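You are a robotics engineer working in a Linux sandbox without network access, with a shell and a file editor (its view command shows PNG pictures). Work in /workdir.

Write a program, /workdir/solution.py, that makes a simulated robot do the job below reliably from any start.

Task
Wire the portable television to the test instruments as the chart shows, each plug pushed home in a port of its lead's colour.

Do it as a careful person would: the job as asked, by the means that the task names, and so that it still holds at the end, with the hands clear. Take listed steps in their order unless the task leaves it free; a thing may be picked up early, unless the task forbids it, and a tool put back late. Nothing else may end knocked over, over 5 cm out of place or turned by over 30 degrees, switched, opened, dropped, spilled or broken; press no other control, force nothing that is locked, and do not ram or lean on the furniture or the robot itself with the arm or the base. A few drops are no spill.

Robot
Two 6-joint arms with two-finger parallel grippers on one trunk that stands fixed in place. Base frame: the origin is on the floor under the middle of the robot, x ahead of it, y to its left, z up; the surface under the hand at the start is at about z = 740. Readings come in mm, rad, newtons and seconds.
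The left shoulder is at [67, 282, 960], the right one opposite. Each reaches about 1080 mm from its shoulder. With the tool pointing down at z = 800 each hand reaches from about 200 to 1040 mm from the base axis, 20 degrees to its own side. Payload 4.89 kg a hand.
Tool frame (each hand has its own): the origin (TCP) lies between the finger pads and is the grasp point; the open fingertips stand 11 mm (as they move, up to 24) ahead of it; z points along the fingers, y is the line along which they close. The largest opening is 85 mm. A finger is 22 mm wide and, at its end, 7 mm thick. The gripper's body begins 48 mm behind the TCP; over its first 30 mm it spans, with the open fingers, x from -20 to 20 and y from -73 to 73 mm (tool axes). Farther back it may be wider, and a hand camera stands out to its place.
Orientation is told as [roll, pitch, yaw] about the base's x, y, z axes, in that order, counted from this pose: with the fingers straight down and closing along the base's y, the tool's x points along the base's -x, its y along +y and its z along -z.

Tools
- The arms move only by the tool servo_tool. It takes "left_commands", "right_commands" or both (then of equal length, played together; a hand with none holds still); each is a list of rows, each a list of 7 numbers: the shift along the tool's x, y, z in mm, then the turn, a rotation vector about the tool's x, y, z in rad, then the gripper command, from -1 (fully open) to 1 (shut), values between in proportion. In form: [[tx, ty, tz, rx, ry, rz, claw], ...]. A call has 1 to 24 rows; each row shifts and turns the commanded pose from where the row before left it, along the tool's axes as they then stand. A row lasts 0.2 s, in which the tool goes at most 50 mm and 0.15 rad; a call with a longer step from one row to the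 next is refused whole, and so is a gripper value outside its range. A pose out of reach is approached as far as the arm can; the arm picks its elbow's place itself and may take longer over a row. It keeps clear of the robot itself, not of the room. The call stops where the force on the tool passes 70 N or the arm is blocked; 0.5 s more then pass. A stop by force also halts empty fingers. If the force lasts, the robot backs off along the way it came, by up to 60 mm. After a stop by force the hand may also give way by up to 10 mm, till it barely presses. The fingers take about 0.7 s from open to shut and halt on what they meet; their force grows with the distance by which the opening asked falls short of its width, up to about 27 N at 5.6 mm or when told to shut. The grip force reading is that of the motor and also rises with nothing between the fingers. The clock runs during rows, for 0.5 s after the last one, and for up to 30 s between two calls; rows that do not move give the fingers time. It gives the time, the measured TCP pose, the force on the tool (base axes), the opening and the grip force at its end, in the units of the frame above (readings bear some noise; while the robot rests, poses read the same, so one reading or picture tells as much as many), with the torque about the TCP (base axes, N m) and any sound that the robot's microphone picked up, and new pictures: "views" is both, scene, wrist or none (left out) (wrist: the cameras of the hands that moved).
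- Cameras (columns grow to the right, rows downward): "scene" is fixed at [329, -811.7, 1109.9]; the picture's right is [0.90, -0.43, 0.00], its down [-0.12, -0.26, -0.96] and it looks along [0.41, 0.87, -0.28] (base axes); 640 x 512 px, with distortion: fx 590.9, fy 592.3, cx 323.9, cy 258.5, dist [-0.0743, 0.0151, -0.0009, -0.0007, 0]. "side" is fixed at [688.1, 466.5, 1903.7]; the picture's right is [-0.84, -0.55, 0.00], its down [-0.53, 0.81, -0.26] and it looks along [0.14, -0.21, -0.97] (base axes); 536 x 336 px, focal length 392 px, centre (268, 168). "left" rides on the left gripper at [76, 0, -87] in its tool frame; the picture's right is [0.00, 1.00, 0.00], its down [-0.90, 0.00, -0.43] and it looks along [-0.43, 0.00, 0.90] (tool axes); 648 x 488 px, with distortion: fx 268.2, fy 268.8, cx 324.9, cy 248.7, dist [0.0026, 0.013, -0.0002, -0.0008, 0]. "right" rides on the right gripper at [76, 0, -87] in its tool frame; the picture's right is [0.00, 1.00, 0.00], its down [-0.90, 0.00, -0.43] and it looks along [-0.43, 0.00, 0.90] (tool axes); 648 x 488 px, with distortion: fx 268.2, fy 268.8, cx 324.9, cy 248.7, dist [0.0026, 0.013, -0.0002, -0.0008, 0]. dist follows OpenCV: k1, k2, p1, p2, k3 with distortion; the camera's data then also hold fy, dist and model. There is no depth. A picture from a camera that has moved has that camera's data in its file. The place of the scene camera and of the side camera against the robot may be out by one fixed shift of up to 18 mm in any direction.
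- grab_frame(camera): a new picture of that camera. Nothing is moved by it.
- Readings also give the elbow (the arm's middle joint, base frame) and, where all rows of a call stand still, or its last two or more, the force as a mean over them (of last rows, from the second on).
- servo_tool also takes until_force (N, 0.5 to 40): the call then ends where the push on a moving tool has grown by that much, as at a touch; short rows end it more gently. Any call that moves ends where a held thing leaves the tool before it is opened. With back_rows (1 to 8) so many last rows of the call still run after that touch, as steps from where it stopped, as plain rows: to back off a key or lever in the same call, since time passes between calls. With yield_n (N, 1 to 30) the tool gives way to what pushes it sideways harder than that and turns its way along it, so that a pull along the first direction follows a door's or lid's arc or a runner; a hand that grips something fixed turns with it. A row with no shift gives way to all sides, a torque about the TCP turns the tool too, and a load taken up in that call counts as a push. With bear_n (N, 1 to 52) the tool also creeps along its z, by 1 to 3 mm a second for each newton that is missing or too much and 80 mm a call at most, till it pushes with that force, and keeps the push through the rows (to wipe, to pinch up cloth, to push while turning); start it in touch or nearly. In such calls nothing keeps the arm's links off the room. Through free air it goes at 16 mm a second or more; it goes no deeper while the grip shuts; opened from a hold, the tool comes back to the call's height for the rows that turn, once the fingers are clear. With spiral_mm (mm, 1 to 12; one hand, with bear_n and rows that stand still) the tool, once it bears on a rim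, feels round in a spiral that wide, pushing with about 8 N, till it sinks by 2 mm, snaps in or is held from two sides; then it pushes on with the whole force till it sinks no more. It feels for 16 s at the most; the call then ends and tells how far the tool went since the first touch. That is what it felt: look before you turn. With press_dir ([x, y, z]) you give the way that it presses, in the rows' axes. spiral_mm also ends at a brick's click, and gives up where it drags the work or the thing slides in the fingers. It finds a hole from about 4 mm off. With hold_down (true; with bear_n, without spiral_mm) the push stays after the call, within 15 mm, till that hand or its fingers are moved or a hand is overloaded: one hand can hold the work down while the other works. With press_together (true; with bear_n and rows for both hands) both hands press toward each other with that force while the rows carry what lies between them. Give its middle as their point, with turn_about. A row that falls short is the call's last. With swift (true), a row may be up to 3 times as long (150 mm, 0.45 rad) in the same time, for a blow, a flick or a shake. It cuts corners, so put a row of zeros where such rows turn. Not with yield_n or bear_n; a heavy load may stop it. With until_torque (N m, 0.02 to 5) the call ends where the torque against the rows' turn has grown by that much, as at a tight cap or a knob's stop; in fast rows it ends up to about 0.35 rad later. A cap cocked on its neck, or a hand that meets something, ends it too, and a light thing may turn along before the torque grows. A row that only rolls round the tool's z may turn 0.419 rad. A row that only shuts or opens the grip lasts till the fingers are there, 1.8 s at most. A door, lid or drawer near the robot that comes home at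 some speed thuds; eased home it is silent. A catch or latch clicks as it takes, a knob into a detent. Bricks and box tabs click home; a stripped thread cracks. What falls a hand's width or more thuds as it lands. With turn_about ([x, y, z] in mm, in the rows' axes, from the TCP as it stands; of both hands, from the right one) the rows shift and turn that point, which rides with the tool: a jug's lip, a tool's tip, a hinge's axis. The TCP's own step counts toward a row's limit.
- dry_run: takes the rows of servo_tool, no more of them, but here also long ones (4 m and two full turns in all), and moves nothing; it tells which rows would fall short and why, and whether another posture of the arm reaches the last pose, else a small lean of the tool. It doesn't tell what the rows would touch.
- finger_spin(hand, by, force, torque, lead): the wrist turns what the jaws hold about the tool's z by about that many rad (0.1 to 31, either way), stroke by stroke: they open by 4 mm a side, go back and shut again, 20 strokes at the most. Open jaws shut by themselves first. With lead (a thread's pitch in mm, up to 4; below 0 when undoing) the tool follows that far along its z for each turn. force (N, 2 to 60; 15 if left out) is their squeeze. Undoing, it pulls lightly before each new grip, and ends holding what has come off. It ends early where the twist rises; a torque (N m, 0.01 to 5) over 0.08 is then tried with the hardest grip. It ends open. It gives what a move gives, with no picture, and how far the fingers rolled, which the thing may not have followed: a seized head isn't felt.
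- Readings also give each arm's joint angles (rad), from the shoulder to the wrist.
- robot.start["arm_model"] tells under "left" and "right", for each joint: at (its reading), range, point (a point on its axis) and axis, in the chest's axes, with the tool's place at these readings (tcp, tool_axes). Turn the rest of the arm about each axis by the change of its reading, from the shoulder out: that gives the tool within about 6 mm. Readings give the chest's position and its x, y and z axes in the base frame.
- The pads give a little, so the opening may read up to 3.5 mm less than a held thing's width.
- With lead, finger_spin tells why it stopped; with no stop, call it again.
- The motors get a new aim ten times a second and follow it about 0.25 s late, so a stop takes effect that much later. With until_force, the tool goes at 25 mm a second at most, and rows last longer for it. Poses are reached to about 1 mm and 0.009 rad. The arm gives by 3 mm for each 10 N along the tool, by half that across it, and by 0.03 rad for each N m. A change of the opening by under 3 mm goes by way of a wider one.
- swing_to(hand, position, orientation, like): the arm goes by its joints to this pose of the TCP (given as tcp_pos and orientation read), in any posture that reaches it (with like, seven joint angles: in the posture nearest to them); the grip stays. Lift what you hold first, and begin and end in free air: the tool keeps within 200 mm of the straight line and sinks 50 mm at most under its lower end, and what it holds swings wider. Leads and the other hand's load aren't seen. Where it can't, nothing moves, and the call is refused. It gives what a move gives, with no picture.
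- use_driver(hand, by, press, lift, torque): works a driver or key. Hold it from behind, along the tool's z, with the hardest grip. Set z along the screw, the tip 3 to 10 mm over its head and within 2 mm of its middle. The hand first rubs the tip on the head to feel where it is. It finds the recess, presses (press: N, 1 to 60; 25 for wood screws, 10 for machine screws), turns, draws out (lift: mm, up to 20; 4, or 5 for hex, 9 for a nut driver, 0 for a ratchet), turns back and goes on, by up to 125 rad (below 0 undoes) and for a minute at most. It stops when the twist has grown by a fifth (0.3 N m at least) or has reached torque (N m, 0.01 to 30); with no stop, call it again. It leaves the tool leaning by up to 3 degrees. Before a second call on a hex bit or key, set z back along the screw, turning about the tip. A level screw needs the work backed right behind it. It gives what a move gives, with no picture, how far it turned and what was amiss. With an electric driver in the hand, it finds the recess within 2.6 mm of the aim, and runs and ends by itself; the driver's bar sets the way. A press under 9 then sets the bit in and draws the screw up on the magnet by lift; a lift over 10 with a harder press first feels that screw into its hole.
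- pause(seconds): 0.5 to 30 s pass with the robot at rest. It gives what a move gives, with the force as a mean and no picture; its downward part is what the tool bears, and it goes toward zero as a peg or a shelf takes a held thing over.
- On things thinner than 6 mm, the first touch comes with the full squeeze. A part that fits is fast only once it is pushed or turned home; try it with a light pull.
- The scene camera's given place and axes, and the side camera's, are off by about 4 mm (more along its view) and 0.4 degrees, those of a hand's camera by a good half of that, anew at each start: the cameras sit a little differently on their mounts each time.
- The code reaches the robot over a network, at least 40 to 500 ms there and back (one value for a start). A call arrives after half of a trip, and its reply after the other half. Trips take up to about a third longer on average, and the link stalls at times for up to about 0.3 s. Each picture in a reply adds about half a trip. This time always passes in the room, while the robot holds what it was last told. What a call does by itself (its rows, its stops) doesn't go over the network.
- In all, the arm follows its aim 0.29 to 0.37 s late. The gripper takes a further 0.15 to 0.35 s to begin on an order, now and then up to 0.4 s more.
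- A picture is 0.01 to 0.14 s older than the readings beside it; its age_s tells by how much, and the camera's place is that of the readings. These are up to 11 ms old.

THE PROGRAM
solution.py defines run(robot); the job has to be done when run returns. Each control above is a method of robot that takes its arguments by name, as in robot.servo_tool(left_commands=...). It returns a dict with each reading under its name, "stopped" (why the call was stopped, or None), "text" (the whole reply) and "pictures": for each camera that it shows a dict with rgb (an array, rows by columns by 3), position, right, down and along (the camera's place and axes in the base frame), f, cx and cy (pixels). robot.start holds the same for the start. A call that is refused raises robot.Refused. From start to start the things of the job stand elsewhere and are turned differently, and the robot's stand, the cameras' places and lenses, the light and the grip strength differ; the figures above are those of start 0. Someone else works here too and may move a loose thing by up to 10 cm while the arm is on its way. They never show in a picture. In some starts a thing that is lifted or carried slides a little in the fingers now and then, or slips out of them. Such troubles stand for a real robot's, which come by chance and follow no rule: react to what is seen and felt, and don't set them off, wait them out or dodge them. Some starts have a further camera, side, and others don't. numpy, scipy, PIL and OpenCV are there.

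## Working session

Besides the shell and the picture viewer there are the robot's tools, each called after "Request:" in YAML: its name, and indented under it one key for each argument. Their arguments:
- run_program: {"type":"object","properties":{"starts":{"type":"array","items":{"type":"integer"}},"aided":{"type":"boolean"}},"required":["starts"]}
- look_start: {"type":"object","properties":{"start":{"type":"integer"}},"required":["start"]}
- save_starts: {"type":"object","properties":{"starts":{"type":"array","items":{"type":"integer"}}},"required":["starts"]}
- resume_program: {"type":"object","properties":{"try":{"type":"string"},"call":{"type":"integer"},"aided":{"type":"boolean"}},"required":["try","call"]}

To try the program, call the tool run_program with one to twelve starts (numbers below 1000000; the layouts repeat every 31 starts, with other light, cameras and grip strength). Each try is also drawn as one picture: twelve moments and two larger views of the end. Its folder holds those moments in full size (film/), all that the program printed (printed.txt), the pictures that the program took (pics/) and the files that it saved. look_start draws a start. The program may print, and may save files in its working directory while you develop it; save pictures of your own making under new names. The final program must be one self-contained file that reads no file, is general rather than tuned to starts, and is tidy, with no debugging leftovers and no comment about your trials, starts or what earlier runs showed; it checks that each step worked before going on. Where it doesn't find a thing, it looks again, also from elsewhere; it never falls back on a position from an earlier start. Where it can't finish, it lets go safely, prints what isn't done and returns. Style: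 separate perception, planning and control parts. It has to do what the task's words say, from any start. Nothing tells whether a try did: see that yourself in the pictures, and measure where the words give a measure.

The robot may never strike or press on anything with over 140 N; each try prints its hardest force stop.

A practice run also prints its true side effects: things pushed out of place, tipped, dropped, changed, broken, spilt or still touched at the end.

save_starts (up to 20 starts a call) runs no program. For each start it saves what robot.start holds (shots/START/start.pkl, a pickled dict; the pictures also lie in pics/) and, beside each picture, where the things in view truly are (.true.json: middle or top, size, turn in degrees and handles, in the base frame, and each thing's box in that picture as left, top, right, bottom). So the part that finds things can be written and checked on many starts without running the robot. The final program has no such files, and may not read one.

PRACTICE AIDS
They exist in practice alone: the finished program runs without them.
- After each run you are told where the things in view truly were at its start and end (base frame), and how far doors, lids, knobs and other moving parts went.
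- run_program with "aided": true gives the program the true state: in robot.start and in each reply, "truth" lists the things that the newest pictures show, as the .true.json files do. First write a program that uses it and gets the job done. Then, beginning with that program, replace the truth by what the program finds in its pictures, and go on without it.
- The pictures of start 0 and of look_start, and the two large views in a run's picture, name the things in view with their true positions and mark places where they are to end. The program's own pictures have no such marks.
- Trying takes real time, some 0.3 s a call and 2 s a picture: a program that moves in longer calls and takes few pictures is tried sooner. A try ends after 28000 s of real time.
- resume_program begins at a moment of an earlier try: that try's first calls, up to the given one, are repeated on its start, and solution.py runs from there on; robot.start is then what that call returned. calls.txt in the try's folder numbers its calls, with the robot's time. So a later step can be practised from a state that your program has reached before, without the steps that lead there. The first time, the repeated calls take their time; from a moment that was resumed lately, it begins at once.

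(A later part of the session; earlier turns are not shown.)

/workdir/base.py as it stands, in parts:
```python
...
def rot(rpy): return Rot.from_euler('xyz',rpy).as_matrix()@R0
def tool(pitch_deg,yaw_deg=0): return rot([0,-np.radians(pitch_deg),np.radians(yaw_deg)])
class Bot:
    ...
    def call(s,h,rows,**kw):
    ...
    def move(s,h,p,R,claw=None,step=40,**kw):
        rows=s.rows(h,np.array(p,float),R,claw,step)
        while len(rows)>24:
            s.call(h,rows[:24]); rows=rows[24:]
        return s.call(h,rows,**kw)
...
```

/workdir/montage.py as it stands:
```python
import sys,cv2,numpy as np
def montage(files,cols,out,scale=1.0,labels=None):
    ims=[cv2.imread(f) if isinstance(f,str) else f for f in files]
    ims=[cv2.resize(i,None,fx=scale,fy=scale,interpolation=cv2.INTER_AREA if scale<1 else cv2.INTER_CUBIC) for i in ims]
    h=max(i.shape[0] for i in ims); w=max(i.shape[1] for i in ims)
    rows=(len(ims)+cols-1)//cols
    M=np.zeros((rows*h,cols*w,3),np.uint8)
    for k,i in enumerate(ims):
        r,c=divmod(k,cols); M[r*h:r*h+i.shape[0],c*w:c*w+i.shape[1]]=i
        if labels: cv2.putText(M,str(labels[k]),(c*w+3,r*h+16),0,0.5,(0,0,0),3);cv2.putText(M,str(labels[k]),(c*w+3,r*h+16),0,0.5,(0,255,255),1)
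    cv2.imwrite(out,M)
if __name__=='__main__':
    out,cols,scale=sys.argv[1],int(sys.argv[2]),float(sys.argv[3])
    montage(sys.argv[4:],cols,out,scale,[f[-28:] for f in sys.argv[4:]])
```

View /workdir/v/a.png

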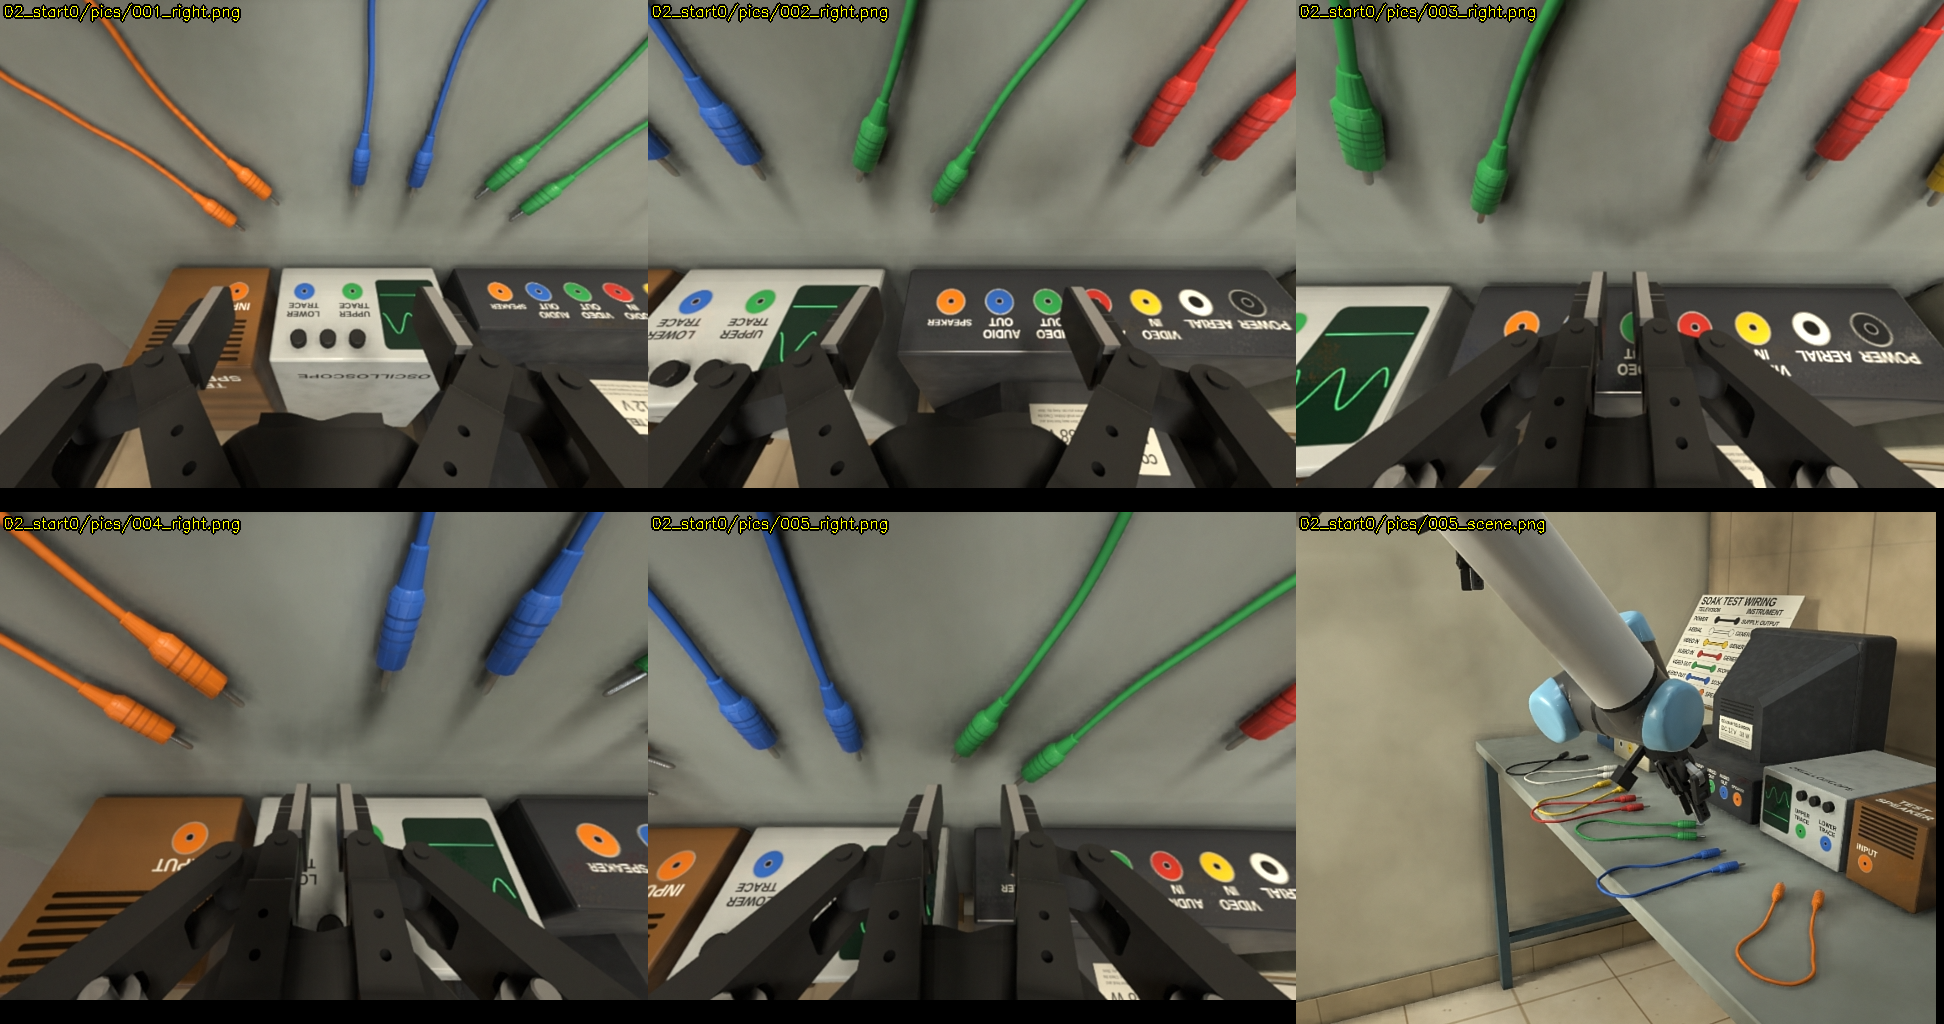

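View /workdir/v/b.png

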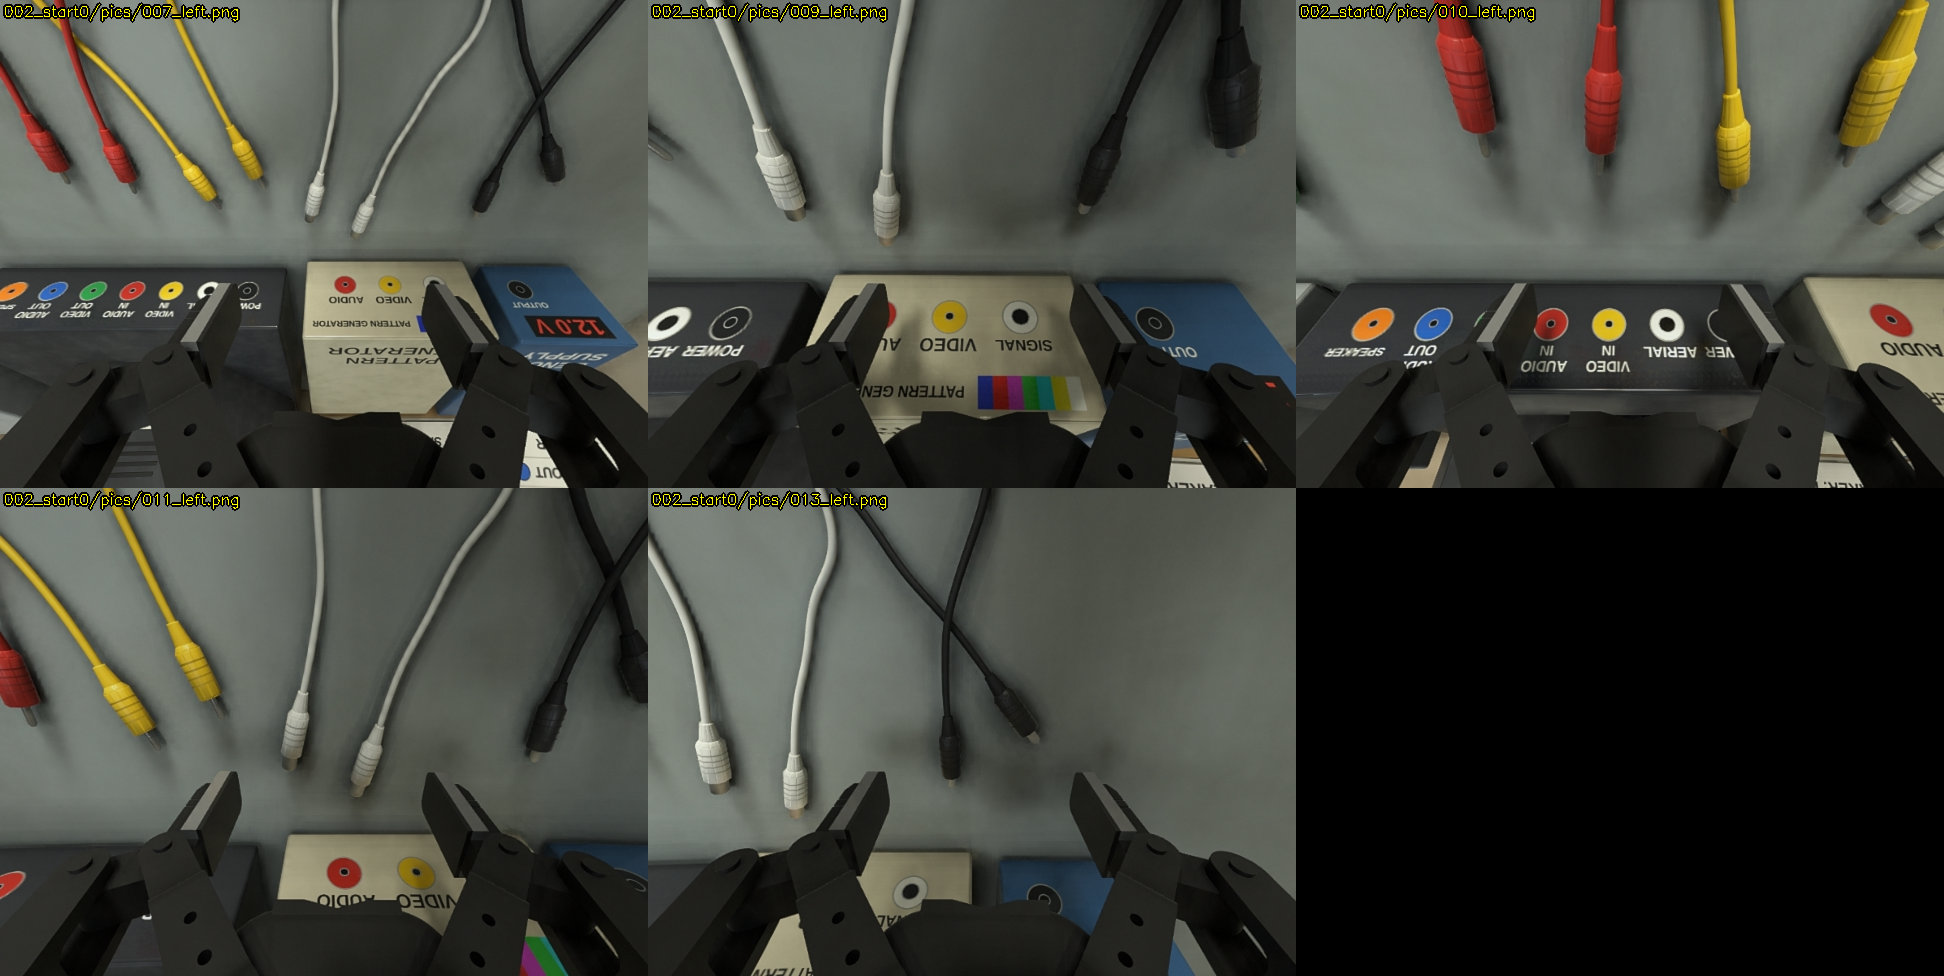

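```bash
cd /workdir; cat > geo.py <<'E'
import numpy as np,cv2,json,pickle
class Cam:
    def __init__(s,p):
        s.rgb=p.get('rgb'); s.pos=np.array(p['position'],float)
        s.R=np.array([p['right'],p['down'],p['along']],float)
        s.f=p['f']; s.fy=p.get('fy',s.f); s.cx=p['cx']; s.cy=p['cy']; s.dist=np.array(p.get('dist',[0]*5),float)
    def project(s,P):
        q=(np.asarray(P,float)-s.pos)@s.R.T
        x=q[...,0]/q[...,2]; y=q[...,1]/q[...,2]; r=x*x+y*y; k1,k2,p1,p2,k3=s.dist
        g=1+k1*r+k2*r*r+k3*r**3
        return np.stack([s.f*(x*g+2*p1*x*y+p2*(r+2*x*x))+s.cx, s.fy*(y*g+p1*(r+2*y*y)+2*p2*x*y)+s.cy],-1)
    def ray(s,uv):
        K=np.array([[s.f,0,s.cx],[0,s.fy,s.cy],[0,0,1]])
        n=cv2.undistortPoints(np.array(uv,float).reshape(-1,1,2),K,s.dist).reshape(-1,2)
        d=np.c_[n,np.ones(len(n))]@s.R
        return (d/np.linalg.norm(d,axis=1,keepdims=True)).squeeze()
    def rect(s,o,a,b,na,nb):
        j,i=np.meshgrid(np.arange(na),np.arange(nb))
        uv=s.project(np.array(o)+j[...,None]*np.array(a)+i[...,None]*np.array(b)).astype(np.float32)
        return cv2.remap(s.rgb,uv[...,0],uv[...,1],cv2.INTER_CUBIC)
def load(f):
    p=json.load(open(f+'.json')); p['rgb']=cv2.imread(f+'.png')[...,::-1].copy(); return Cam(p)
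def tri(cams,uvs):
    A=np.zeros((3,3));b=np.zeros(3)
    for c,u in zip(cams,uvs):
        d=c.ray(u); M=np.eye(3)-np.outer(d,d); A+=M; b+=M@c.pos
    return np.linalg.solve(A,b)
def save(f,rgb): cv2.imwrite(f,np.ascontiguousarray(rgb[...,::-1]))
E
python3 - <<'E'
from geo import *
d='runs/002_start0/pics/'
c1,c2,c3=[load(d+f'00{i}_right') for i in (1,2,3)]
print('orange tv',tri([c1,c2,c3],[(499,291),(951-648,301),(1522-1296,327)]))
print('yellow tv',tri([c2,c3],[(1146-648,301),(1752-1296,327)]))
print('black tv',tri([c2,c3],[(1247-648,302),(1871-1296,328)]))
print('scope b',tri([c1,c2],[(304,291),(696-648,301)]))
l7,l9,l10=[load(d+f'0{i:02d}_left') for i in (7,9,10)]
print('gen y',tri([l7,l9],[(389,284),(949-648,316)]))
print('sup',tri([l7,l9],[(519,289),(1154-648,323)]))
print('yellow tv',tri([l7,l10],[(171,290),(1608-1296,324)]))
a=c2.rect([905,130,830],[0,-.25,0],[0,0,-.25],1700,400)
b=l9.rect([905,450,830],[0,-.25,0],[0,0,-.25],1700,400)
c=c1.rect([905,-50,870],[0,-.25,0],[0,0,-.25],1700,560)
save('v/a.png',np.vstack([a,b,c]))
l11=load(d+'011_left');l13=load(d+'013_left')
a=l11.rect([860,330,746.5],[0,-.125,0],[-.125,0,0],1700,1100)
save('v/b.png',a)
E
```

```text
orange tv [889.47013973 -67.703304   772.29393064]
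yellow tv [884.83685874  85.69143551 774.51958153]
black tv [890.06786728 167.5336487  772.161442  ]
scope b [ 889.13188656 -270.63202489  771.65537959]
gen y [874.97708577 314.6038168  770.50661497]
sup [881.04600847 447.3540196  772.22546933]
yellow tv [885.76880461  90.69188389 769.73674778]
```

View /workdir/v/a.png

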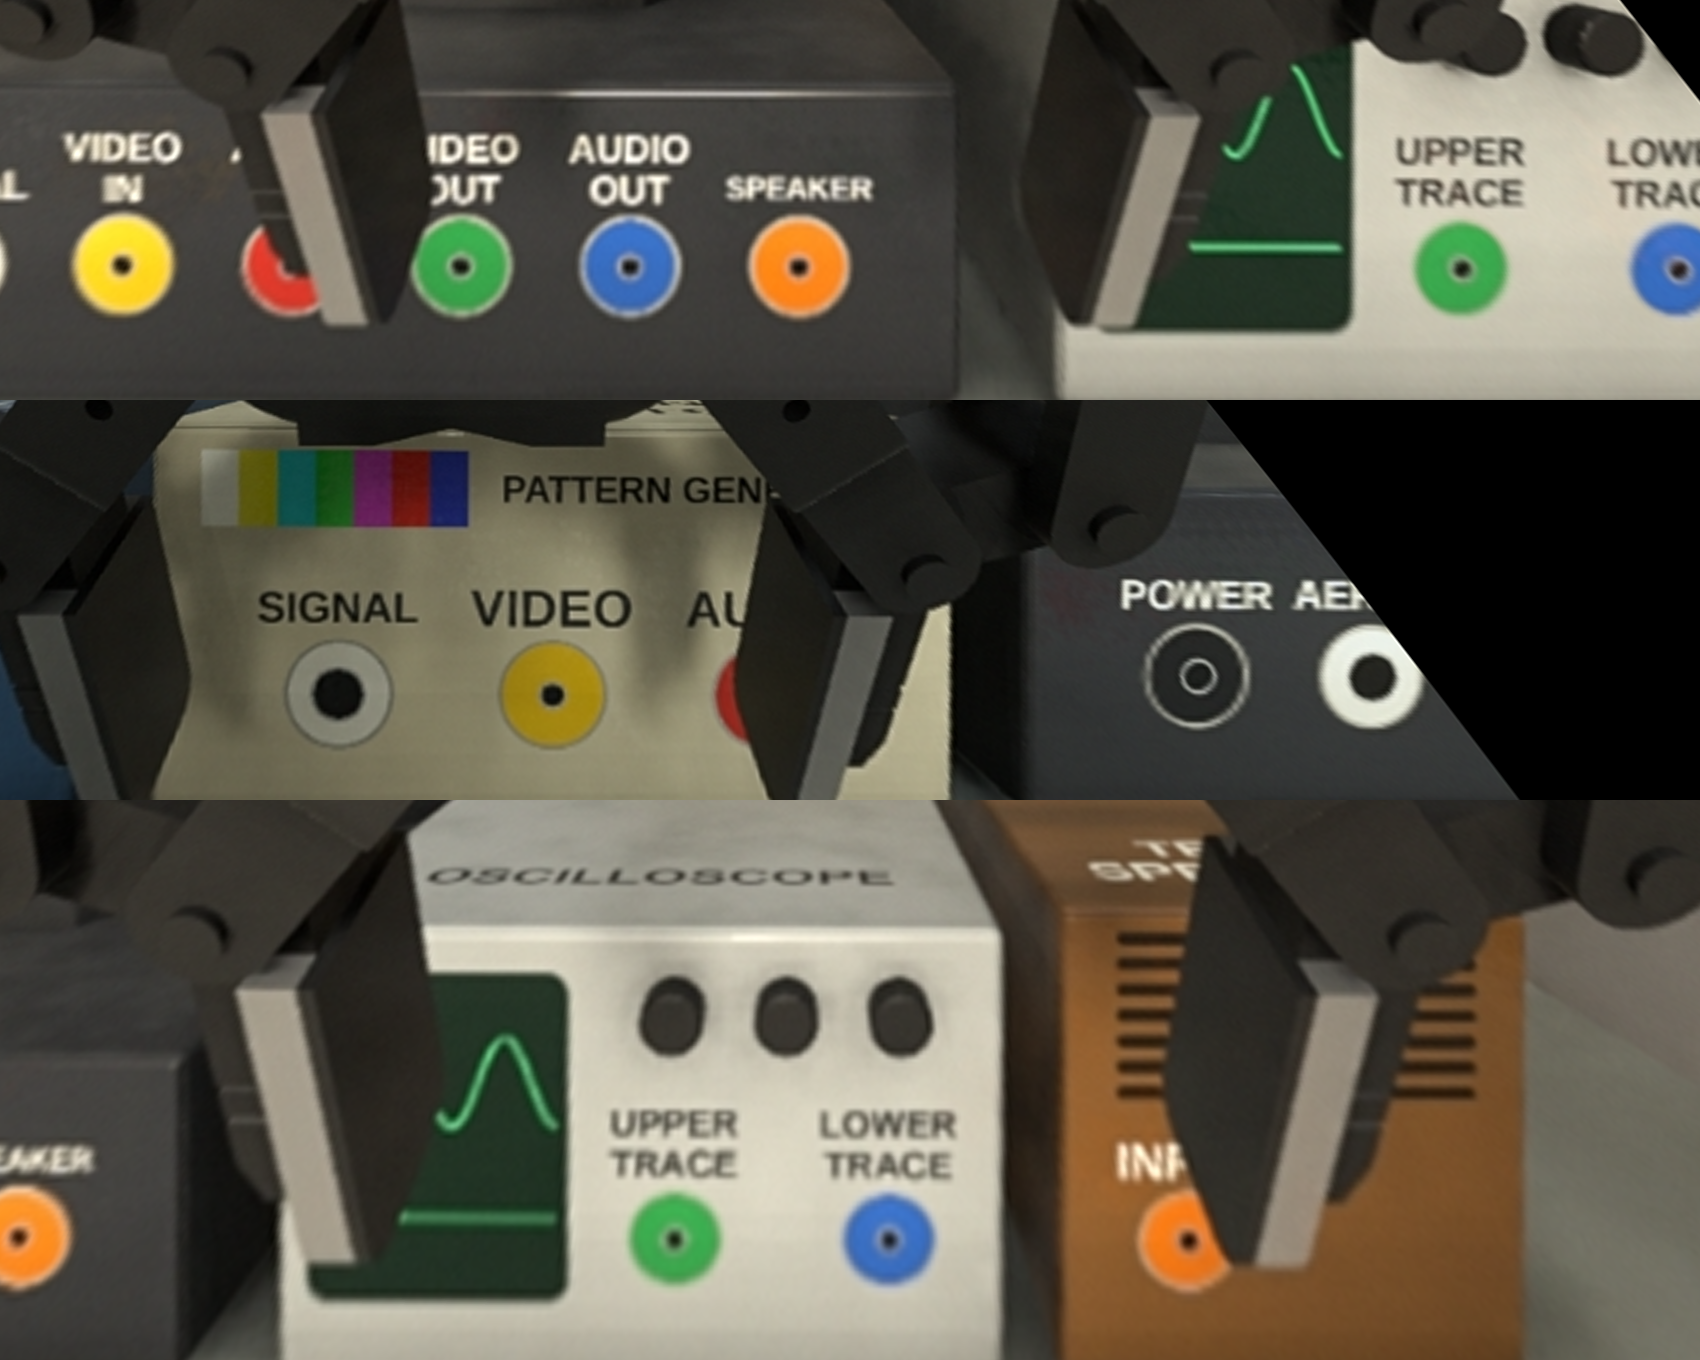

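View /workdir/v/b.png

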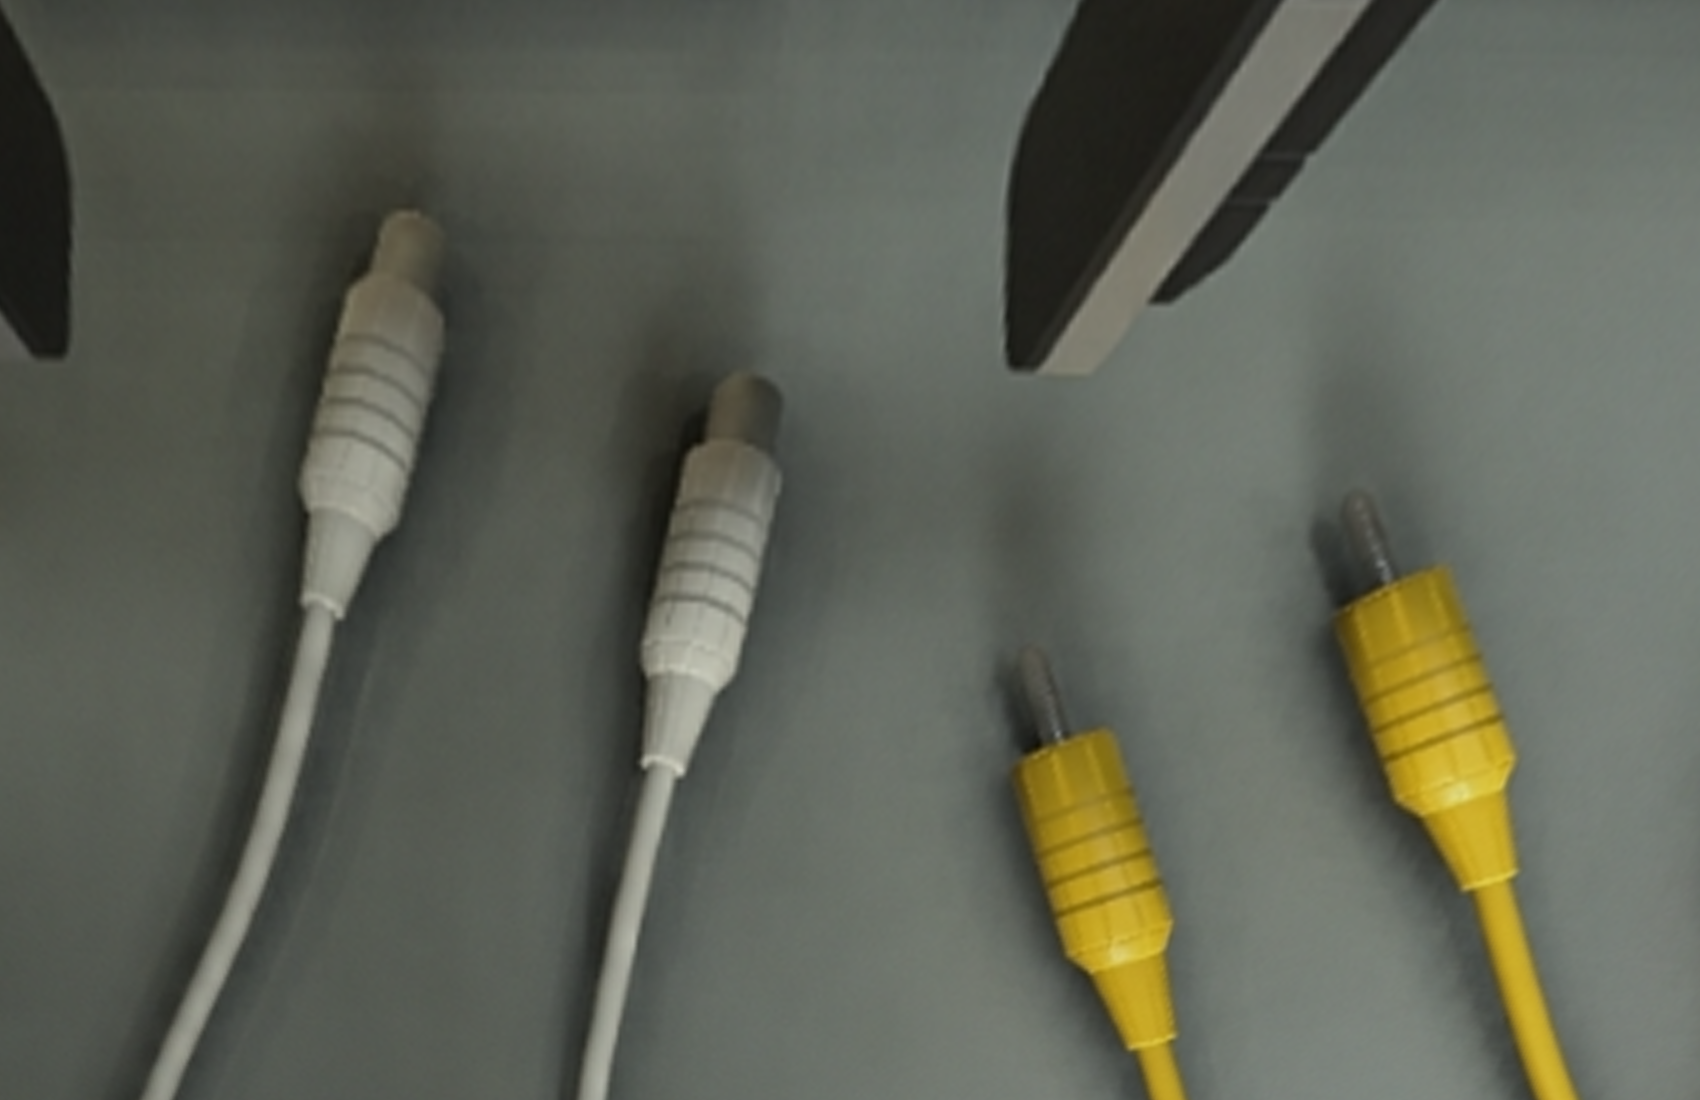

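```bash
cd /workdir; cat base.py > solution.py; cat >> solution.py <<'E'
CAM=np.array([76,0,-87.])
def view(b,h,target,dist,pitch,yaw,roll=0):
    R=Rot.from_euler('z',yaw,degrees=True).as_matrix()@Rot.from_euler('x',roll,degrees=True).as_matrix()@tool(pitch)
    d=R@np.array([-0.40,0,0.917])
    p=np.array(target)-d*dist-R@CAM
    rows=b.rows(h,p,R)
    rows.append([0,0,0,0,0,0,b.claw[h]])
    while len(rows)>24:
        b.call(h,rows[:24]); rows=rows[24:]
    b.call(h,rows,views='wrist')
def run(robot):
    b=Bot(robot)
    for h,s in (('right',-1),('left',1)):
        y0=50
        view(b,h,[885,y0+s*330,772],270,35,0)
        view(b,h,[885,y0+s*190,772],270,35,0)
        view(b,h,[885,y0+s*50,772],270,35,0)
        view(b,h,[885,y0+s*50,772],230,32,-s*35)
        view(b,h,[885,y0+s*190,772],230,32,s*35)
        view(b,h,[885,y0+s*330,772],230,32,s*35)
        view(b,h,[885,y0+s*250,772],230,32,-s*35)
        view(b,h,[885,y0+s*150,772],220,10,0)
        view(b,h,[885,y0+s*150,772],220,25,0,25)
        view(b,h,[885,y0+s*150,772],220,25,0,-25)
        b.move(h,[640,y0+s*250,950],tool(0))
        b.call(h,[[0,0,0,0,0,0,-1]],views='wrist')
        b.move(h,[560,s*400,1000],tool(0))
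    b.save()
E
```

```text
(no output)
```

Request:
run_program:
  starts: [0,4,10]
  aided: true

```text
start 0: the program ran to its end; ended at 54 s after 26 calls; force stops 0; side effects: none; picture: runs/003_start0/film.png
truly, at the start (base frame, mm): black test lead middle [676.0, 376.0, 745.0]; black plug middle [762.0, 424.0, 747.0], turned 128.0 degrees; black plug middle [793.0, 384.0, 746.0], turned 92.0 degrees; white test lead middle [698.0, 287.0, 743.0]; white plug middle [817.0, 280.0, 746.0], turned -104.0 degrees; white plug middle [797.0, 236.0, 746.0], turned -103.0 degrees; yellow test lead middle [665.0, 129.0, 743.0]; yellow plug middle [763.0, 190.0, 746.0], turned -72.0 degrees; yellow plug middle [783.0, 147.0, 746.0], turned -70.0 degrees; red test lead middle [649.0, 83.0, 744.0]; red plug middle [766.0, 88.0, 747.0], turned -96.0 degrees; red plug middle [758.0, 42.0, 746.0], turned -100.0 degrees; green test lead middle [687.0, -29.0, 743.0]; green plug middle [797.0, -67.0, 746.0], turned -121.0 degrees; green plug middle [773.0, -108.0, 746.0], turned -121.0 degrees; blue test lead middle [653.0, -193.0, 743.0]
truly, at the end (base frame, mm): black test lead middle [676.0, 376.0, 745.0]; black plug middle [762.0, 424.0, 747.0], turned 128.0 degrees; black plug middle [793.0, 384.0, 746.0], turned 92.0 degrees; white test lead middle [698.0, 287.0, 743.0]; white plug middle [817.0, 280.0, 746.0], turned -104.0 degrees; white plug middle [797.0, 236.0, 746.0], turned -103.0 degrees; yellow test lead middle [665.0, 129.0, 743.0]; yellow plug middle [763.0, 190.0, 746.0], turned -72.0 degrees; yellow plug middle [783.0, 147.0, 746.0], turned -70.0 degrees; red test lead middle [649.0, 83.0, 744.0]; red plug middle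 [766.0, 88.0, 747.0], turned -96.0 degrees; red plug middle [758.0, 42.0, 746.0], turned -100.0 degrees; green test lead middle [687.0, -29.0, 743.0]; green plug middle [797.0, -67.0, 746.0], turned -121.0 degrees; green plug middle [773.0, -108.0, 746.0], turned -121.0 degrees; blue test lead middle [653.0, -193.0, 743.0]
None real 1.7
    ["right joints allow a turn about the tool's z of: [3.142, -2.793]"]
left t 30.1 pos [766.9, 380.7, 885.3] [0.002, -0.611, -0.004] F [0.6, 0.4, 0.8] open 85.3 0.0 stop None real 2.8
    ["left joints allow a turn about the tool's z of: [2.793, -3.142]"]
left t 31.9 pos [766.9, 239.8, 885.7] [0.004, -0.611, -0.004] F [-0.1, -0.1, -0.4] open 85.3 0.1 stop None real 2.6
    ["left joints allow a turn about the tool's z of: [3.142, -2.967]"]
left t 33.7 pos [769.2, 100.4, 886.2] [-0.011, -0.612, 0.012] F [1.1, 0.7, -0.2] open 85.3 0.0 stop None real 2.5
    ["left joints allow a turn about the tool's z of: [3.316, -2.793]"]
left t 35.7 pos [818.8, 145.0, 868.5] [0.0, -0.559, -0.609] F [-0.2, -0.4, 1.2] open 85.3 0.0 stop None real 2.9
    ["left joints allow a turn about the tool's z of: [2.618, -3.491]"]
left t 38.7 pos [819.7, 194.3, 868.9] [0.004, -0.565, 0.609] F [0.5, -0.4, 0.3] open 85.3 0.0 stop None real 4.1
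    ["left joints allow a turn about the tool's z of: [3.84, -2.269]"]
left t 40.5 pos [820.7, 335.2, 868.9] [-0.001, -0.558, 0.611] F [0.3, 0.4, -0.1] open 85.3 0.0 stop None real 2.8
    ["left joints allow a turn about the tool's z of: [3.491, -2.443]"]
left t 43.4 pos [819.5, 344.8, 867.4] [0.002, -0.56, -0.613] F [-0.5, 0.2, 0.9] open 85.3 0.0 stop None real 3.9
    ["left joints allow a turn about the tool's z of: [2.269, -3.665]"]
left t 45.6 pos [853.0, 199.3, 882.8] [-0.003, -0.169, 0.0] F [0.3, 0.6, -0.7] open 85.3 0.1 stop None real 3.0
    ["left joints allow a turn about the tool's z of: [3.142, -2.793]"]
left t 47.4 pos [825.5, 158.8, 861.9] [0.475, -0.389, -0.192] F [-0.4, 0.7, -0.4] open 85.3 0.1 stop None real 2.4
    ["left joints allow a turn about the tool's z of: [3.142, -2.793]"]
left t 49.8 pos [826.0, 241.7, 861.3] [-0.473, -0.396, 0.19] F [0.6, 0.0, 0.2] open 85.3 0.0 stop None real 3.1
    ["left joints allow a turn about the tool's z of: [3.142, -2.793]"]
left t 51.8 pos [640.1, 299.5, 950.9] [-0.005, -0.004, 0.002] F [-0.4, -0.2, 0.5] open 85.3 0.1 stop None real 1.9
    ["left joints allow a turn about the tool's z of: [2.967, -2.967]"]
left t 52.7 pos [640.1, 299.4, 950.9] [-0.002, 0.002, 0.002] F [-0.1, -0.9, -0.3] open 85.3 0.0 stop None real 1.7
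    ["left joints allow a turn about the tool's z of: [2.967, -2.967]"]
left t 54.3 pos [560.4, 400.3, 999.4] [0.002, -0.003, 0.002] F [-0.1, 0.3, 0.9] open 85.3 0.1 stop None real 1.4
    ["left joints allow a turn about the tool's z of: [2.793, -3.142]"]

start 4: the program ran to its end; ended at 59 s after 26 calls; force stops 0; side effects: none; picture: runs/003_start4/film.png
truly, at the start (base frame, mm): black test lead middle [702.0, 345.0, 743.0]; black plug middle [815.0, 369.0, 746.0], turned -90.0 degrees; black plug middle [815.0, 321.0, 746.0], turned -90.0 degrees; white test lead middle [686.0, 263.0, 743.0]; white plug middle [799.0, 285.0, 746.0], turned -91.0 degrees; white plug middle [798.0, 237.0, 746.0], turned -91.0 degrees; yellow test lead middle [688.0, 74.0, 744.0]; yellow plug middle [767.0, 153.0, 746.0], turned -59.0 degrees; yellow plug middle [797.0, 123.0, 747.0], turned -53.0 degrees; red test lead middle [701.0, 52.0, 744.0]; red plug middle [817.0, 77.0, 746.0], turned -89.0 degrees; red plug middle [813.0, 28.0, 746.0], turned -91.0 degrees; green test lead middle [721.0, -39.0, 743.0]; green plug middle [837.0, -26.0, 746.0], turned -95.0 degrees; green plug middle [832.0, -73.0, 746.0], turned -95.0 degrees; blue test lead middle [691.0, -271.0, 743.0]
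truly, at the end (base frame, mm): black test lead middle [702.0, 345.0, 743.0]; black plug middle [815.0, 369.0, 746.0], turned -90.0 degrees; black plug middle [815.0, 321.0, 746.0], turned -90.0 degrees; white test lead middle [686.0, 263.0, 743.0]; white plug middle [799.0, 285.0, 746.0], turned -91.0 degrees; white plug middle [798.0, 237.0, 746.0], turned -91.0 degrees; yellow test lead middle [688.0, 74.0, 744.0]; yellow plug middle [767.0, 153.0, 746.0], turned -59.0 degrees; yellow plug middle [797.0, 123.0, 747.0], turned -53.0 degrees; red test lead middle [701.0, 52.0, 744.0]; red plug middle [817.0, 77.0, 746.0], turned -89.0 degrees; red plug middle [813.0, 28.0, 746.0], turned -91.0 degrees; green test lead middle [721.0, -39.0, 743.0]; green plug middle [837.0, -26.0, 746.0], turned -95.0 degrees; green plug middle [832.0, -73.0, 746.0], turned -95.0 degrees; blue test lead middle [691.0, -271.0, 743.0]
en 85.3 0.0 stop None real 1.7
    ["right joints allow a turn about the tool's z of: [3.142, -2.793]"]
left t 32.5 pos [766.3, 381.7, 884.6] [-0.004, -0.609, 0.005] F [0.7, 0.1, -0.7] open 85.2 0.1 stop None real 3.2
    ["left joints allow a turn about the tool's z of: [2.793, -3.142]"]
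left t 34.5 pos [767.1, 237.6, 884.8] [0.007, -0.611, -0.009] F [-0.3, -0.1, -0.3] open 85.2 0.1 stop None real 2.9
    ["left joints allow a turn about the tool's z of: [2.967, -2.967]"]
left t 36.5 pos [766.8, 101.1, 884.3] [-0.005, -0.616, 0.007] F [0.0, 1.0, 0.1] open 85.2 0.1 stop None real 2.4
    ["left joints allow a turn about the tool's z of: [3.316, -2.793]"]
left t 38.6 pos [819.7, 145.9, 869.9] [-0.003, -0.555, -0.611] F [0.6, 0.9, 0.0] open 85.2 0.1 stop None real 2.7
    ["left joints allow a turn about the tool's z of: [2.618, -3.491]"]
left t 41.9 pos [820.3, 194.6, 869.5] [0.0, -0.56, 0.611] F [-0.4, 0.9, 0.2] open 85.2 0.1 stop None real 4.0
    ["left joints allow a turn about the tool's z of: [3.84, -2.269]"]
left t 43.8 pos [819.7, 335.1, 868.9] [0.0, -0.56, 0.611] F [0.7, -0.1, 0.0] open 85.2 0.1 stop None real 3.1
    ["left joints allow a turn about the tool's z of: [3.491, -2.443]"]
left t 47.0 pos [820.0, 344.7, 868.1] [0.0, -0.555, -0.607] F [0.3, 0.3, -0.9] open 85.2 0.0 stop None real 3.5
    ["left joints allow a turn about the tool's z of: [2.269, -3.665]"]
left t 49.4 pos [853.0, 200.0, 882.6] [0.0, -0.173, 0.0] F [0.1, 0.2, 0.2] open 85.2 0.1 stop None real 3.2
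    ["left joints allow a turn about the tool's z of: [3.142, -2.793]"]
left t 51.4 pos [826.2, 158.0, 862.8] [0.475, -0.396, -0.199] F [0.0, 0.6, -0.1] open 85.2 0.1 stop None real 2.9
    ["left joints allow a turn about the tool's z of: [3.142, -2.793]"]
left t 54.0 pos [825.4, 242.2, 860.7] [-0.474, -0.393, 0.194] F [0.3, -0.1, -0.6] open 85.2 0.0 stop None real 2.7
    ["left joints allow a turn about the tool's z of: [3.142, -2.793]"]
left t 56.1 pos [639.6, 299.5, 950.3] [-0.003, -0.004, 0.0] F [1.3, 0.3, 0.0] open 85.2 0.1 stop None real 1.9
    ["left joints allow a turn about the tool's z of: [2.967, -2.967]"]
left t 57.2 pos [639.6, 299.5, 950.4] [-0.002, 0.0, -0.002] F [0.4, 0.2, 0.7] open 85.2 0.0 stop None real 1.9
    ["left joints allow a turn about the tool's z of: [2.967, -2.967]"]
left t 59.0 pos [558.7, 399.4, 998.9] [-0.004, -0.002, 0.0] F [1.3, -0.5, -0.6] open 85.2 0.1 stop None real 1.5
    ["left joints allow a turn about the tool's z of: [2.793, -3.142]"]

start 10: the program ran to its end; ended at 53 s after 26 calls; force stops 0; side effects: none; picture: runs/003_start10/film.png
truly, at the start (base frame, mm): black test lead middle [715.0, 445.0, 743.0]; black plug middle [826.0, 415.0, 746.0], turned -117.0 degrees; black plug middle [804.0, 372.0, 746.0], turned -117.0 degrees; white test lead middle [718.0, 320.0, 743.0]; white plug middle [833.0, 317.0, 746.0], turned -104.0 degrees; white plug middle [822.0, 270.0, 746.0], turned -104.0 degrees; yellow test lead middle [648.0, 180.0, 744.0]; yellow plug middle [757.0, 230.0, 746.0], turned -76.0 degrees; yellow plug middle [762.0, 181.0, 746.0], turned -76.0 degrees; red test lead middle [655.0, 94.0, 743.0]; red plug middle [771.0, 78.0, 746.0], turned -109.0 degrees; red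 plug middle [755.0, 31.0, 746.0], turned -110.0 degrees; green test lead middle [656.0, -31.0, 743.0]; green plug middle [773.0, -32.0, 746.0], turned -102.0 degrees; green plug middle [763.0, -79.0, 746.0], turned -102.0 degrees; blue test lead middle [657.0, -131.0, 743.0]
truly, at the end (base frame, mm): black test lead middle [715.0, 445.0, 743.0]; black plug middle [826.0, 415.0, 746.0], turned -117.0 degrees; black plug middle [804.0, 372.0, 746.0], turned -117.0 degrees; white test lead middle [718.0, 320.0, 743.0]; white plug middle [833.0, 317.0, 746.0], turned -104.0 degrees; white plug middle [822.0, 270.0, 746.0], turned -104.0 degrees; yellow test lead middle [648.0, 180.0, 744.0]; yellow plug middle [757.0, 230.0, 746.0], turned -76.0 degrees; yellow plug middle [762.0, 181.0, 746.0], turned -76.0 degrees; red test lead middle [655.0, 94.0, 743.0]; red plug middle [771.0, 78.0, 746.0], turned -109.0 degrees; red plug middle [755.0, 31.0, 746.0], turned -110.0 degrees; green test lead middle [656.0, -31.0, 743.0]; green plug middle [773.0, -32.0, 746.0], turned -102.0 degrees; green plug middle [763.0, -79.0, 746.0], turned -102.0 degrees; blue test lead middle [657.0, -131.0, 743.0]
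top None real 1.3
    ["right joints allow a turn about the tool's z of: [3.142, -2.793]"]
left t 28.8 pos [767.4, 382.3, 884.5] [0.003, -0.609, -0.002] F [-0.6, -0.7, -0.5] open 85.1 0.1 stop None real 3.0
    ["left joints allow a turn about the tool's z of: [2.793, -3.142]"]
left t 30.5 pos [767.9, 238.9, 886.7] [-0.005, -0.613, 0.005] F [-0.9, 0.7, 0.1] open 85.1 0.1 stop None real 2.8
    ["left joints allow a turn about the tool's z of: [3.142, -2.967]"]
left t 32.3 pos [764.7, 98.9, 885.1] [0.007, -0.607, -0.009] F [0.3, 1.3, 0.7] open 85.1 0.0 stop None real 2.2
    ["left joints allow a turn about the tool's z of: [3.316, -2.793]"]
left t 34.2 pos [818.8, 144.6, 870.0] [0.0, -0.565, -0.606] F [-0.2, -0.7, -0.6] open 85.1 0.0 stop None real 2.6
    ["left joints allow a turn about the tool's z of: [2.618, -3.491]"]
left t 37.2 pos [821.4, 194.5, 867.4] [0.001, -0.559, 0.609] F [0.0, -0.2, 0.5] open 85.1 0.1 stop None real 3.6
    ["left joints allow a turn about the tool's z of: [3.84, -2.269]"]
left t 38.9 pos [821.4, 333.3, 864.1] [0.002, -0.56, 0.607] F [0.8, 0.1, 0.2] open 85.1 0.1 stop None real 2.9
    ["left joints allow a turn about the tool's z of: [3.491, -2.443]"]
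left t 41.9 pos [819.2, 345.7, 872.6] [0.002, -0.562, -0.611] F [0.1, -0.3, -0.3] open 85.1 0.0 stop None real 4.0
    ["left joints allow a turn about the tool's z of: [2.269, -3.665]"]
left t 44.0 pos [854.6, 203.5, 882.4] [0.002, -0.171, 0.002] F [0.2, -0.8, 0.3] open 85.1 0.0 stop None real 3.2
    ["left joints allow a turn about the tool's z of: [3.142, -2.967]"]
left t 45.8 pos [824.1, 156.9, 862.7] [0.469, -0.395, -0.199] F [-0.2, 0.5, 0.0] open 85.1 0.0 stop None real 2.6
    ["left joints allow a turn about the tool's z of: [3.142, -2.793]"]
left t 48.1 pos [824.1, 241.6, 861.9] [-0.475, -0.387, 0.199] F [0.2, -0.1, 0.7] open 85.1 0.0 stop None real 2.7
    ["left joints allow a turn about the tool's z of: [3.142, -2.793]"]
left t 50.2 pos [639.8, 299.7, 948.3] [0.003, -0.007, 0.002] F [0.6, -0.1, -1.0] open 85.1 0.1 stop None real 1.8
    ["left joints allow a turn about the tool's z of: [2.967, -2.967]"]
left t 51.1 pos [639.9, 299.6, 948.4] [0.005, -0.003, 0.0] F [0.7, 0.3, -0.9] open 85.1 0.1 stop None real 1.6
    ["left joints allow a turn about the tool's z of: [2.967, -2.967]"]
left t 52.7 pos [558.8, 398.5, 1001.0] [-0.003, -0.002, 0.0] F [-1.1, 0.5, 0.0] open 85.1 0.0 stop None real 1.1
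    ["left joints allow a turn about the tool's z of: [2.793, -3.142]"]
```

```bash
cd /workdir; python3 - <<'E'
import pickle,numpy as np
from base import *
from geo import *
from montage import montage
np.set_printoptions(precision=2,suppress=True,linewidth=200)
for s in (0,10):
  L=pickle.load(open(f'runs/003_start{s}/log.pkl','rb'))
  ims=[]
  for r in L:
    for h,p in r['pictures'].items():
        c=Cam(p); R=rot(r[h+'_orientation']); t=np.array(r[h+'_tcp_pos'])
        M=c.R@R
        N=np.array([[0,1,0],[-0.9029,0,-0.43],[-0.43,0,0.9029]])
        if s==10 or h=='right': print(h,R.T@(c.pos-t),Rot.from_matrix(N.T@M).as_rotvec()*1000,p['age_s'])
        ims.append(p['rgb'][...,::-1].copy())
montage(ims[:12],4,'v/a.png',0.75)
print(L[0]['text'])
E
```

```text
right [ 74.45   0.43 -87.19] [-0.19 -0.32 -0.81] 0.03
right [ 75.06   0.19 -87.04] [-0.21 -0.26  0.  ] 0.045
right [ 74.47   0.53 -87.02] [-0.77 -0.36 -0.61] 0.044
right [ 74.61   0.1  -87.38] [ 0.22 -0.5  -0.82] 0.037
right [ 74.94   0.98 -87.32] [-0.22 -0.93 -1.29] 0.044
right [ 74.81   0.79 -87.57] [-0.85 -0.29 -1.  ] 0.036
right [ 74.43  -0.08 -87.27] [ 0.47  0.1  -0.01] 0.03
right [ 75.22   0.47 -87.4 ] [-0.3   0.64 -0.18] 0.046
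right [ 74.83   0.65 -87.1 ] [-0.64  0.35 -1.42] 0.022
right [ 74.54  -0.06 -87.34] [ 0.57 -0.79 -0.1 ] 0.038
right [ 75.13   0.39 -87.65] [0.43 0.24 0.11] 0.029
right [ 75.13   0.06 -87.02] [-0.45  1.47  0.41] 0.035
right [ 75.01  -0.22 -86.77] [0.95 0.72 0.14] 0.023
right [ 75.16  -0.04 -86.9 ] [-0.38  1.41  0.18] 0.045
right [ 74.67  -0.52 -87.22] [-0.73 -1.07 -0.95] 0.034
right [ 74.84   0.14 -87.43] [1.4  0.37 0.21] 0.036
right [ 74.81   0.15 -86.97] [ 0.52  0.5  -0.09] 0.024
right [ 75.03  -0.37 -87.02] [-0.35  0.45 -1.08] 0.016
right [ 74.86  -0.2  -87.49] [-0.25 -0.14  0.19] 0.049
right [ 74.89   0.15 -87.22] [-0.6  -1.03 -0.58] 0.037
right [ 74.84  -0.39 -87.08] [-1.84 -0.32 -0.5 ] 0.028
right [ 74.83  -0.33 -87.75] [0.34 0.68 0.47] 0.03
left [ 76.25  -0.26 -86.46] [0.77 1.11 0.46] 0.023
left [ 76.24  -0.07 -86.64] [ 0.48 -0.65  0.66] 0.045
left [ 76.21  -0.3  -86.78] [-0.47  1.79  0.17] 0.033
left [ 76.79  -0.25 -86.45] [-0.39  1.75 -0.63] 0.032
left [ 76.25  -0.09 -86.62] [ 0.62  0.   -0.35] 0.024
left [ 76.    -0.03 -86.48] [-0.44 -0.58  1.13] 0.046
left [ 76.22  -0.35 -86.76] [0.9  0.55 0.68] 0.038
left [ 76.01  -0.25 -86.39] [-1.25  0.56 -0.72] 0.037
left [ 75.91  -0.14 -86.68] [-0.61 -0.31 -0.55] 0.026
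left [ 76.27   0.27 -86.46] [ 0.34  1.26 -0.61] 0.049
left [ 76.04  -0.07 -86.43] [-0.69  0.04  0.7 ] 0.051
time_s: 1.9
left_tcp_pos: [531.5, 346.9, 1051.9]
left_orientation: [0.0, 0.0, 0.0]
left_ft_force: [0.2, 0.0, 0.8]
left_wrist_torque: [-0.01, -0.03, 0.02]
left_opening: 85.1
left_grip_force: 0.1
left_joint angles: [-0.131, -0.056, 0.0, 1.859, 1.805, 1.571, -0.133]
left_elbow: [39.6, 411.7, 1383.6]
right_tcp_pos: [766.6, -279.5, 884.1]
right_orientation: [-0.003, -0.609, 0.002]
right_ft_force: [0.0, -0.1, -1.0]
right_wrist_torque: [0.01, 0.0, -0.04]
right_opening: 85.2
right_grip_force: 0.0
right_joint angles: [0.012, 0.565, 0.0, 1.852, 3.026, 1.58, 0.009]
right_elbow: [287.1, -412.1, 1319.3]
right joints allow a turn about the tool's z of: [2.967, -2.967]
chest position: [0.0, -0.2, 960.1]
chest axes: [[1.0, 0.0, 0.0], [0.0, 1.0, 0.0], [0.0, 0.0, 1.0]]
```

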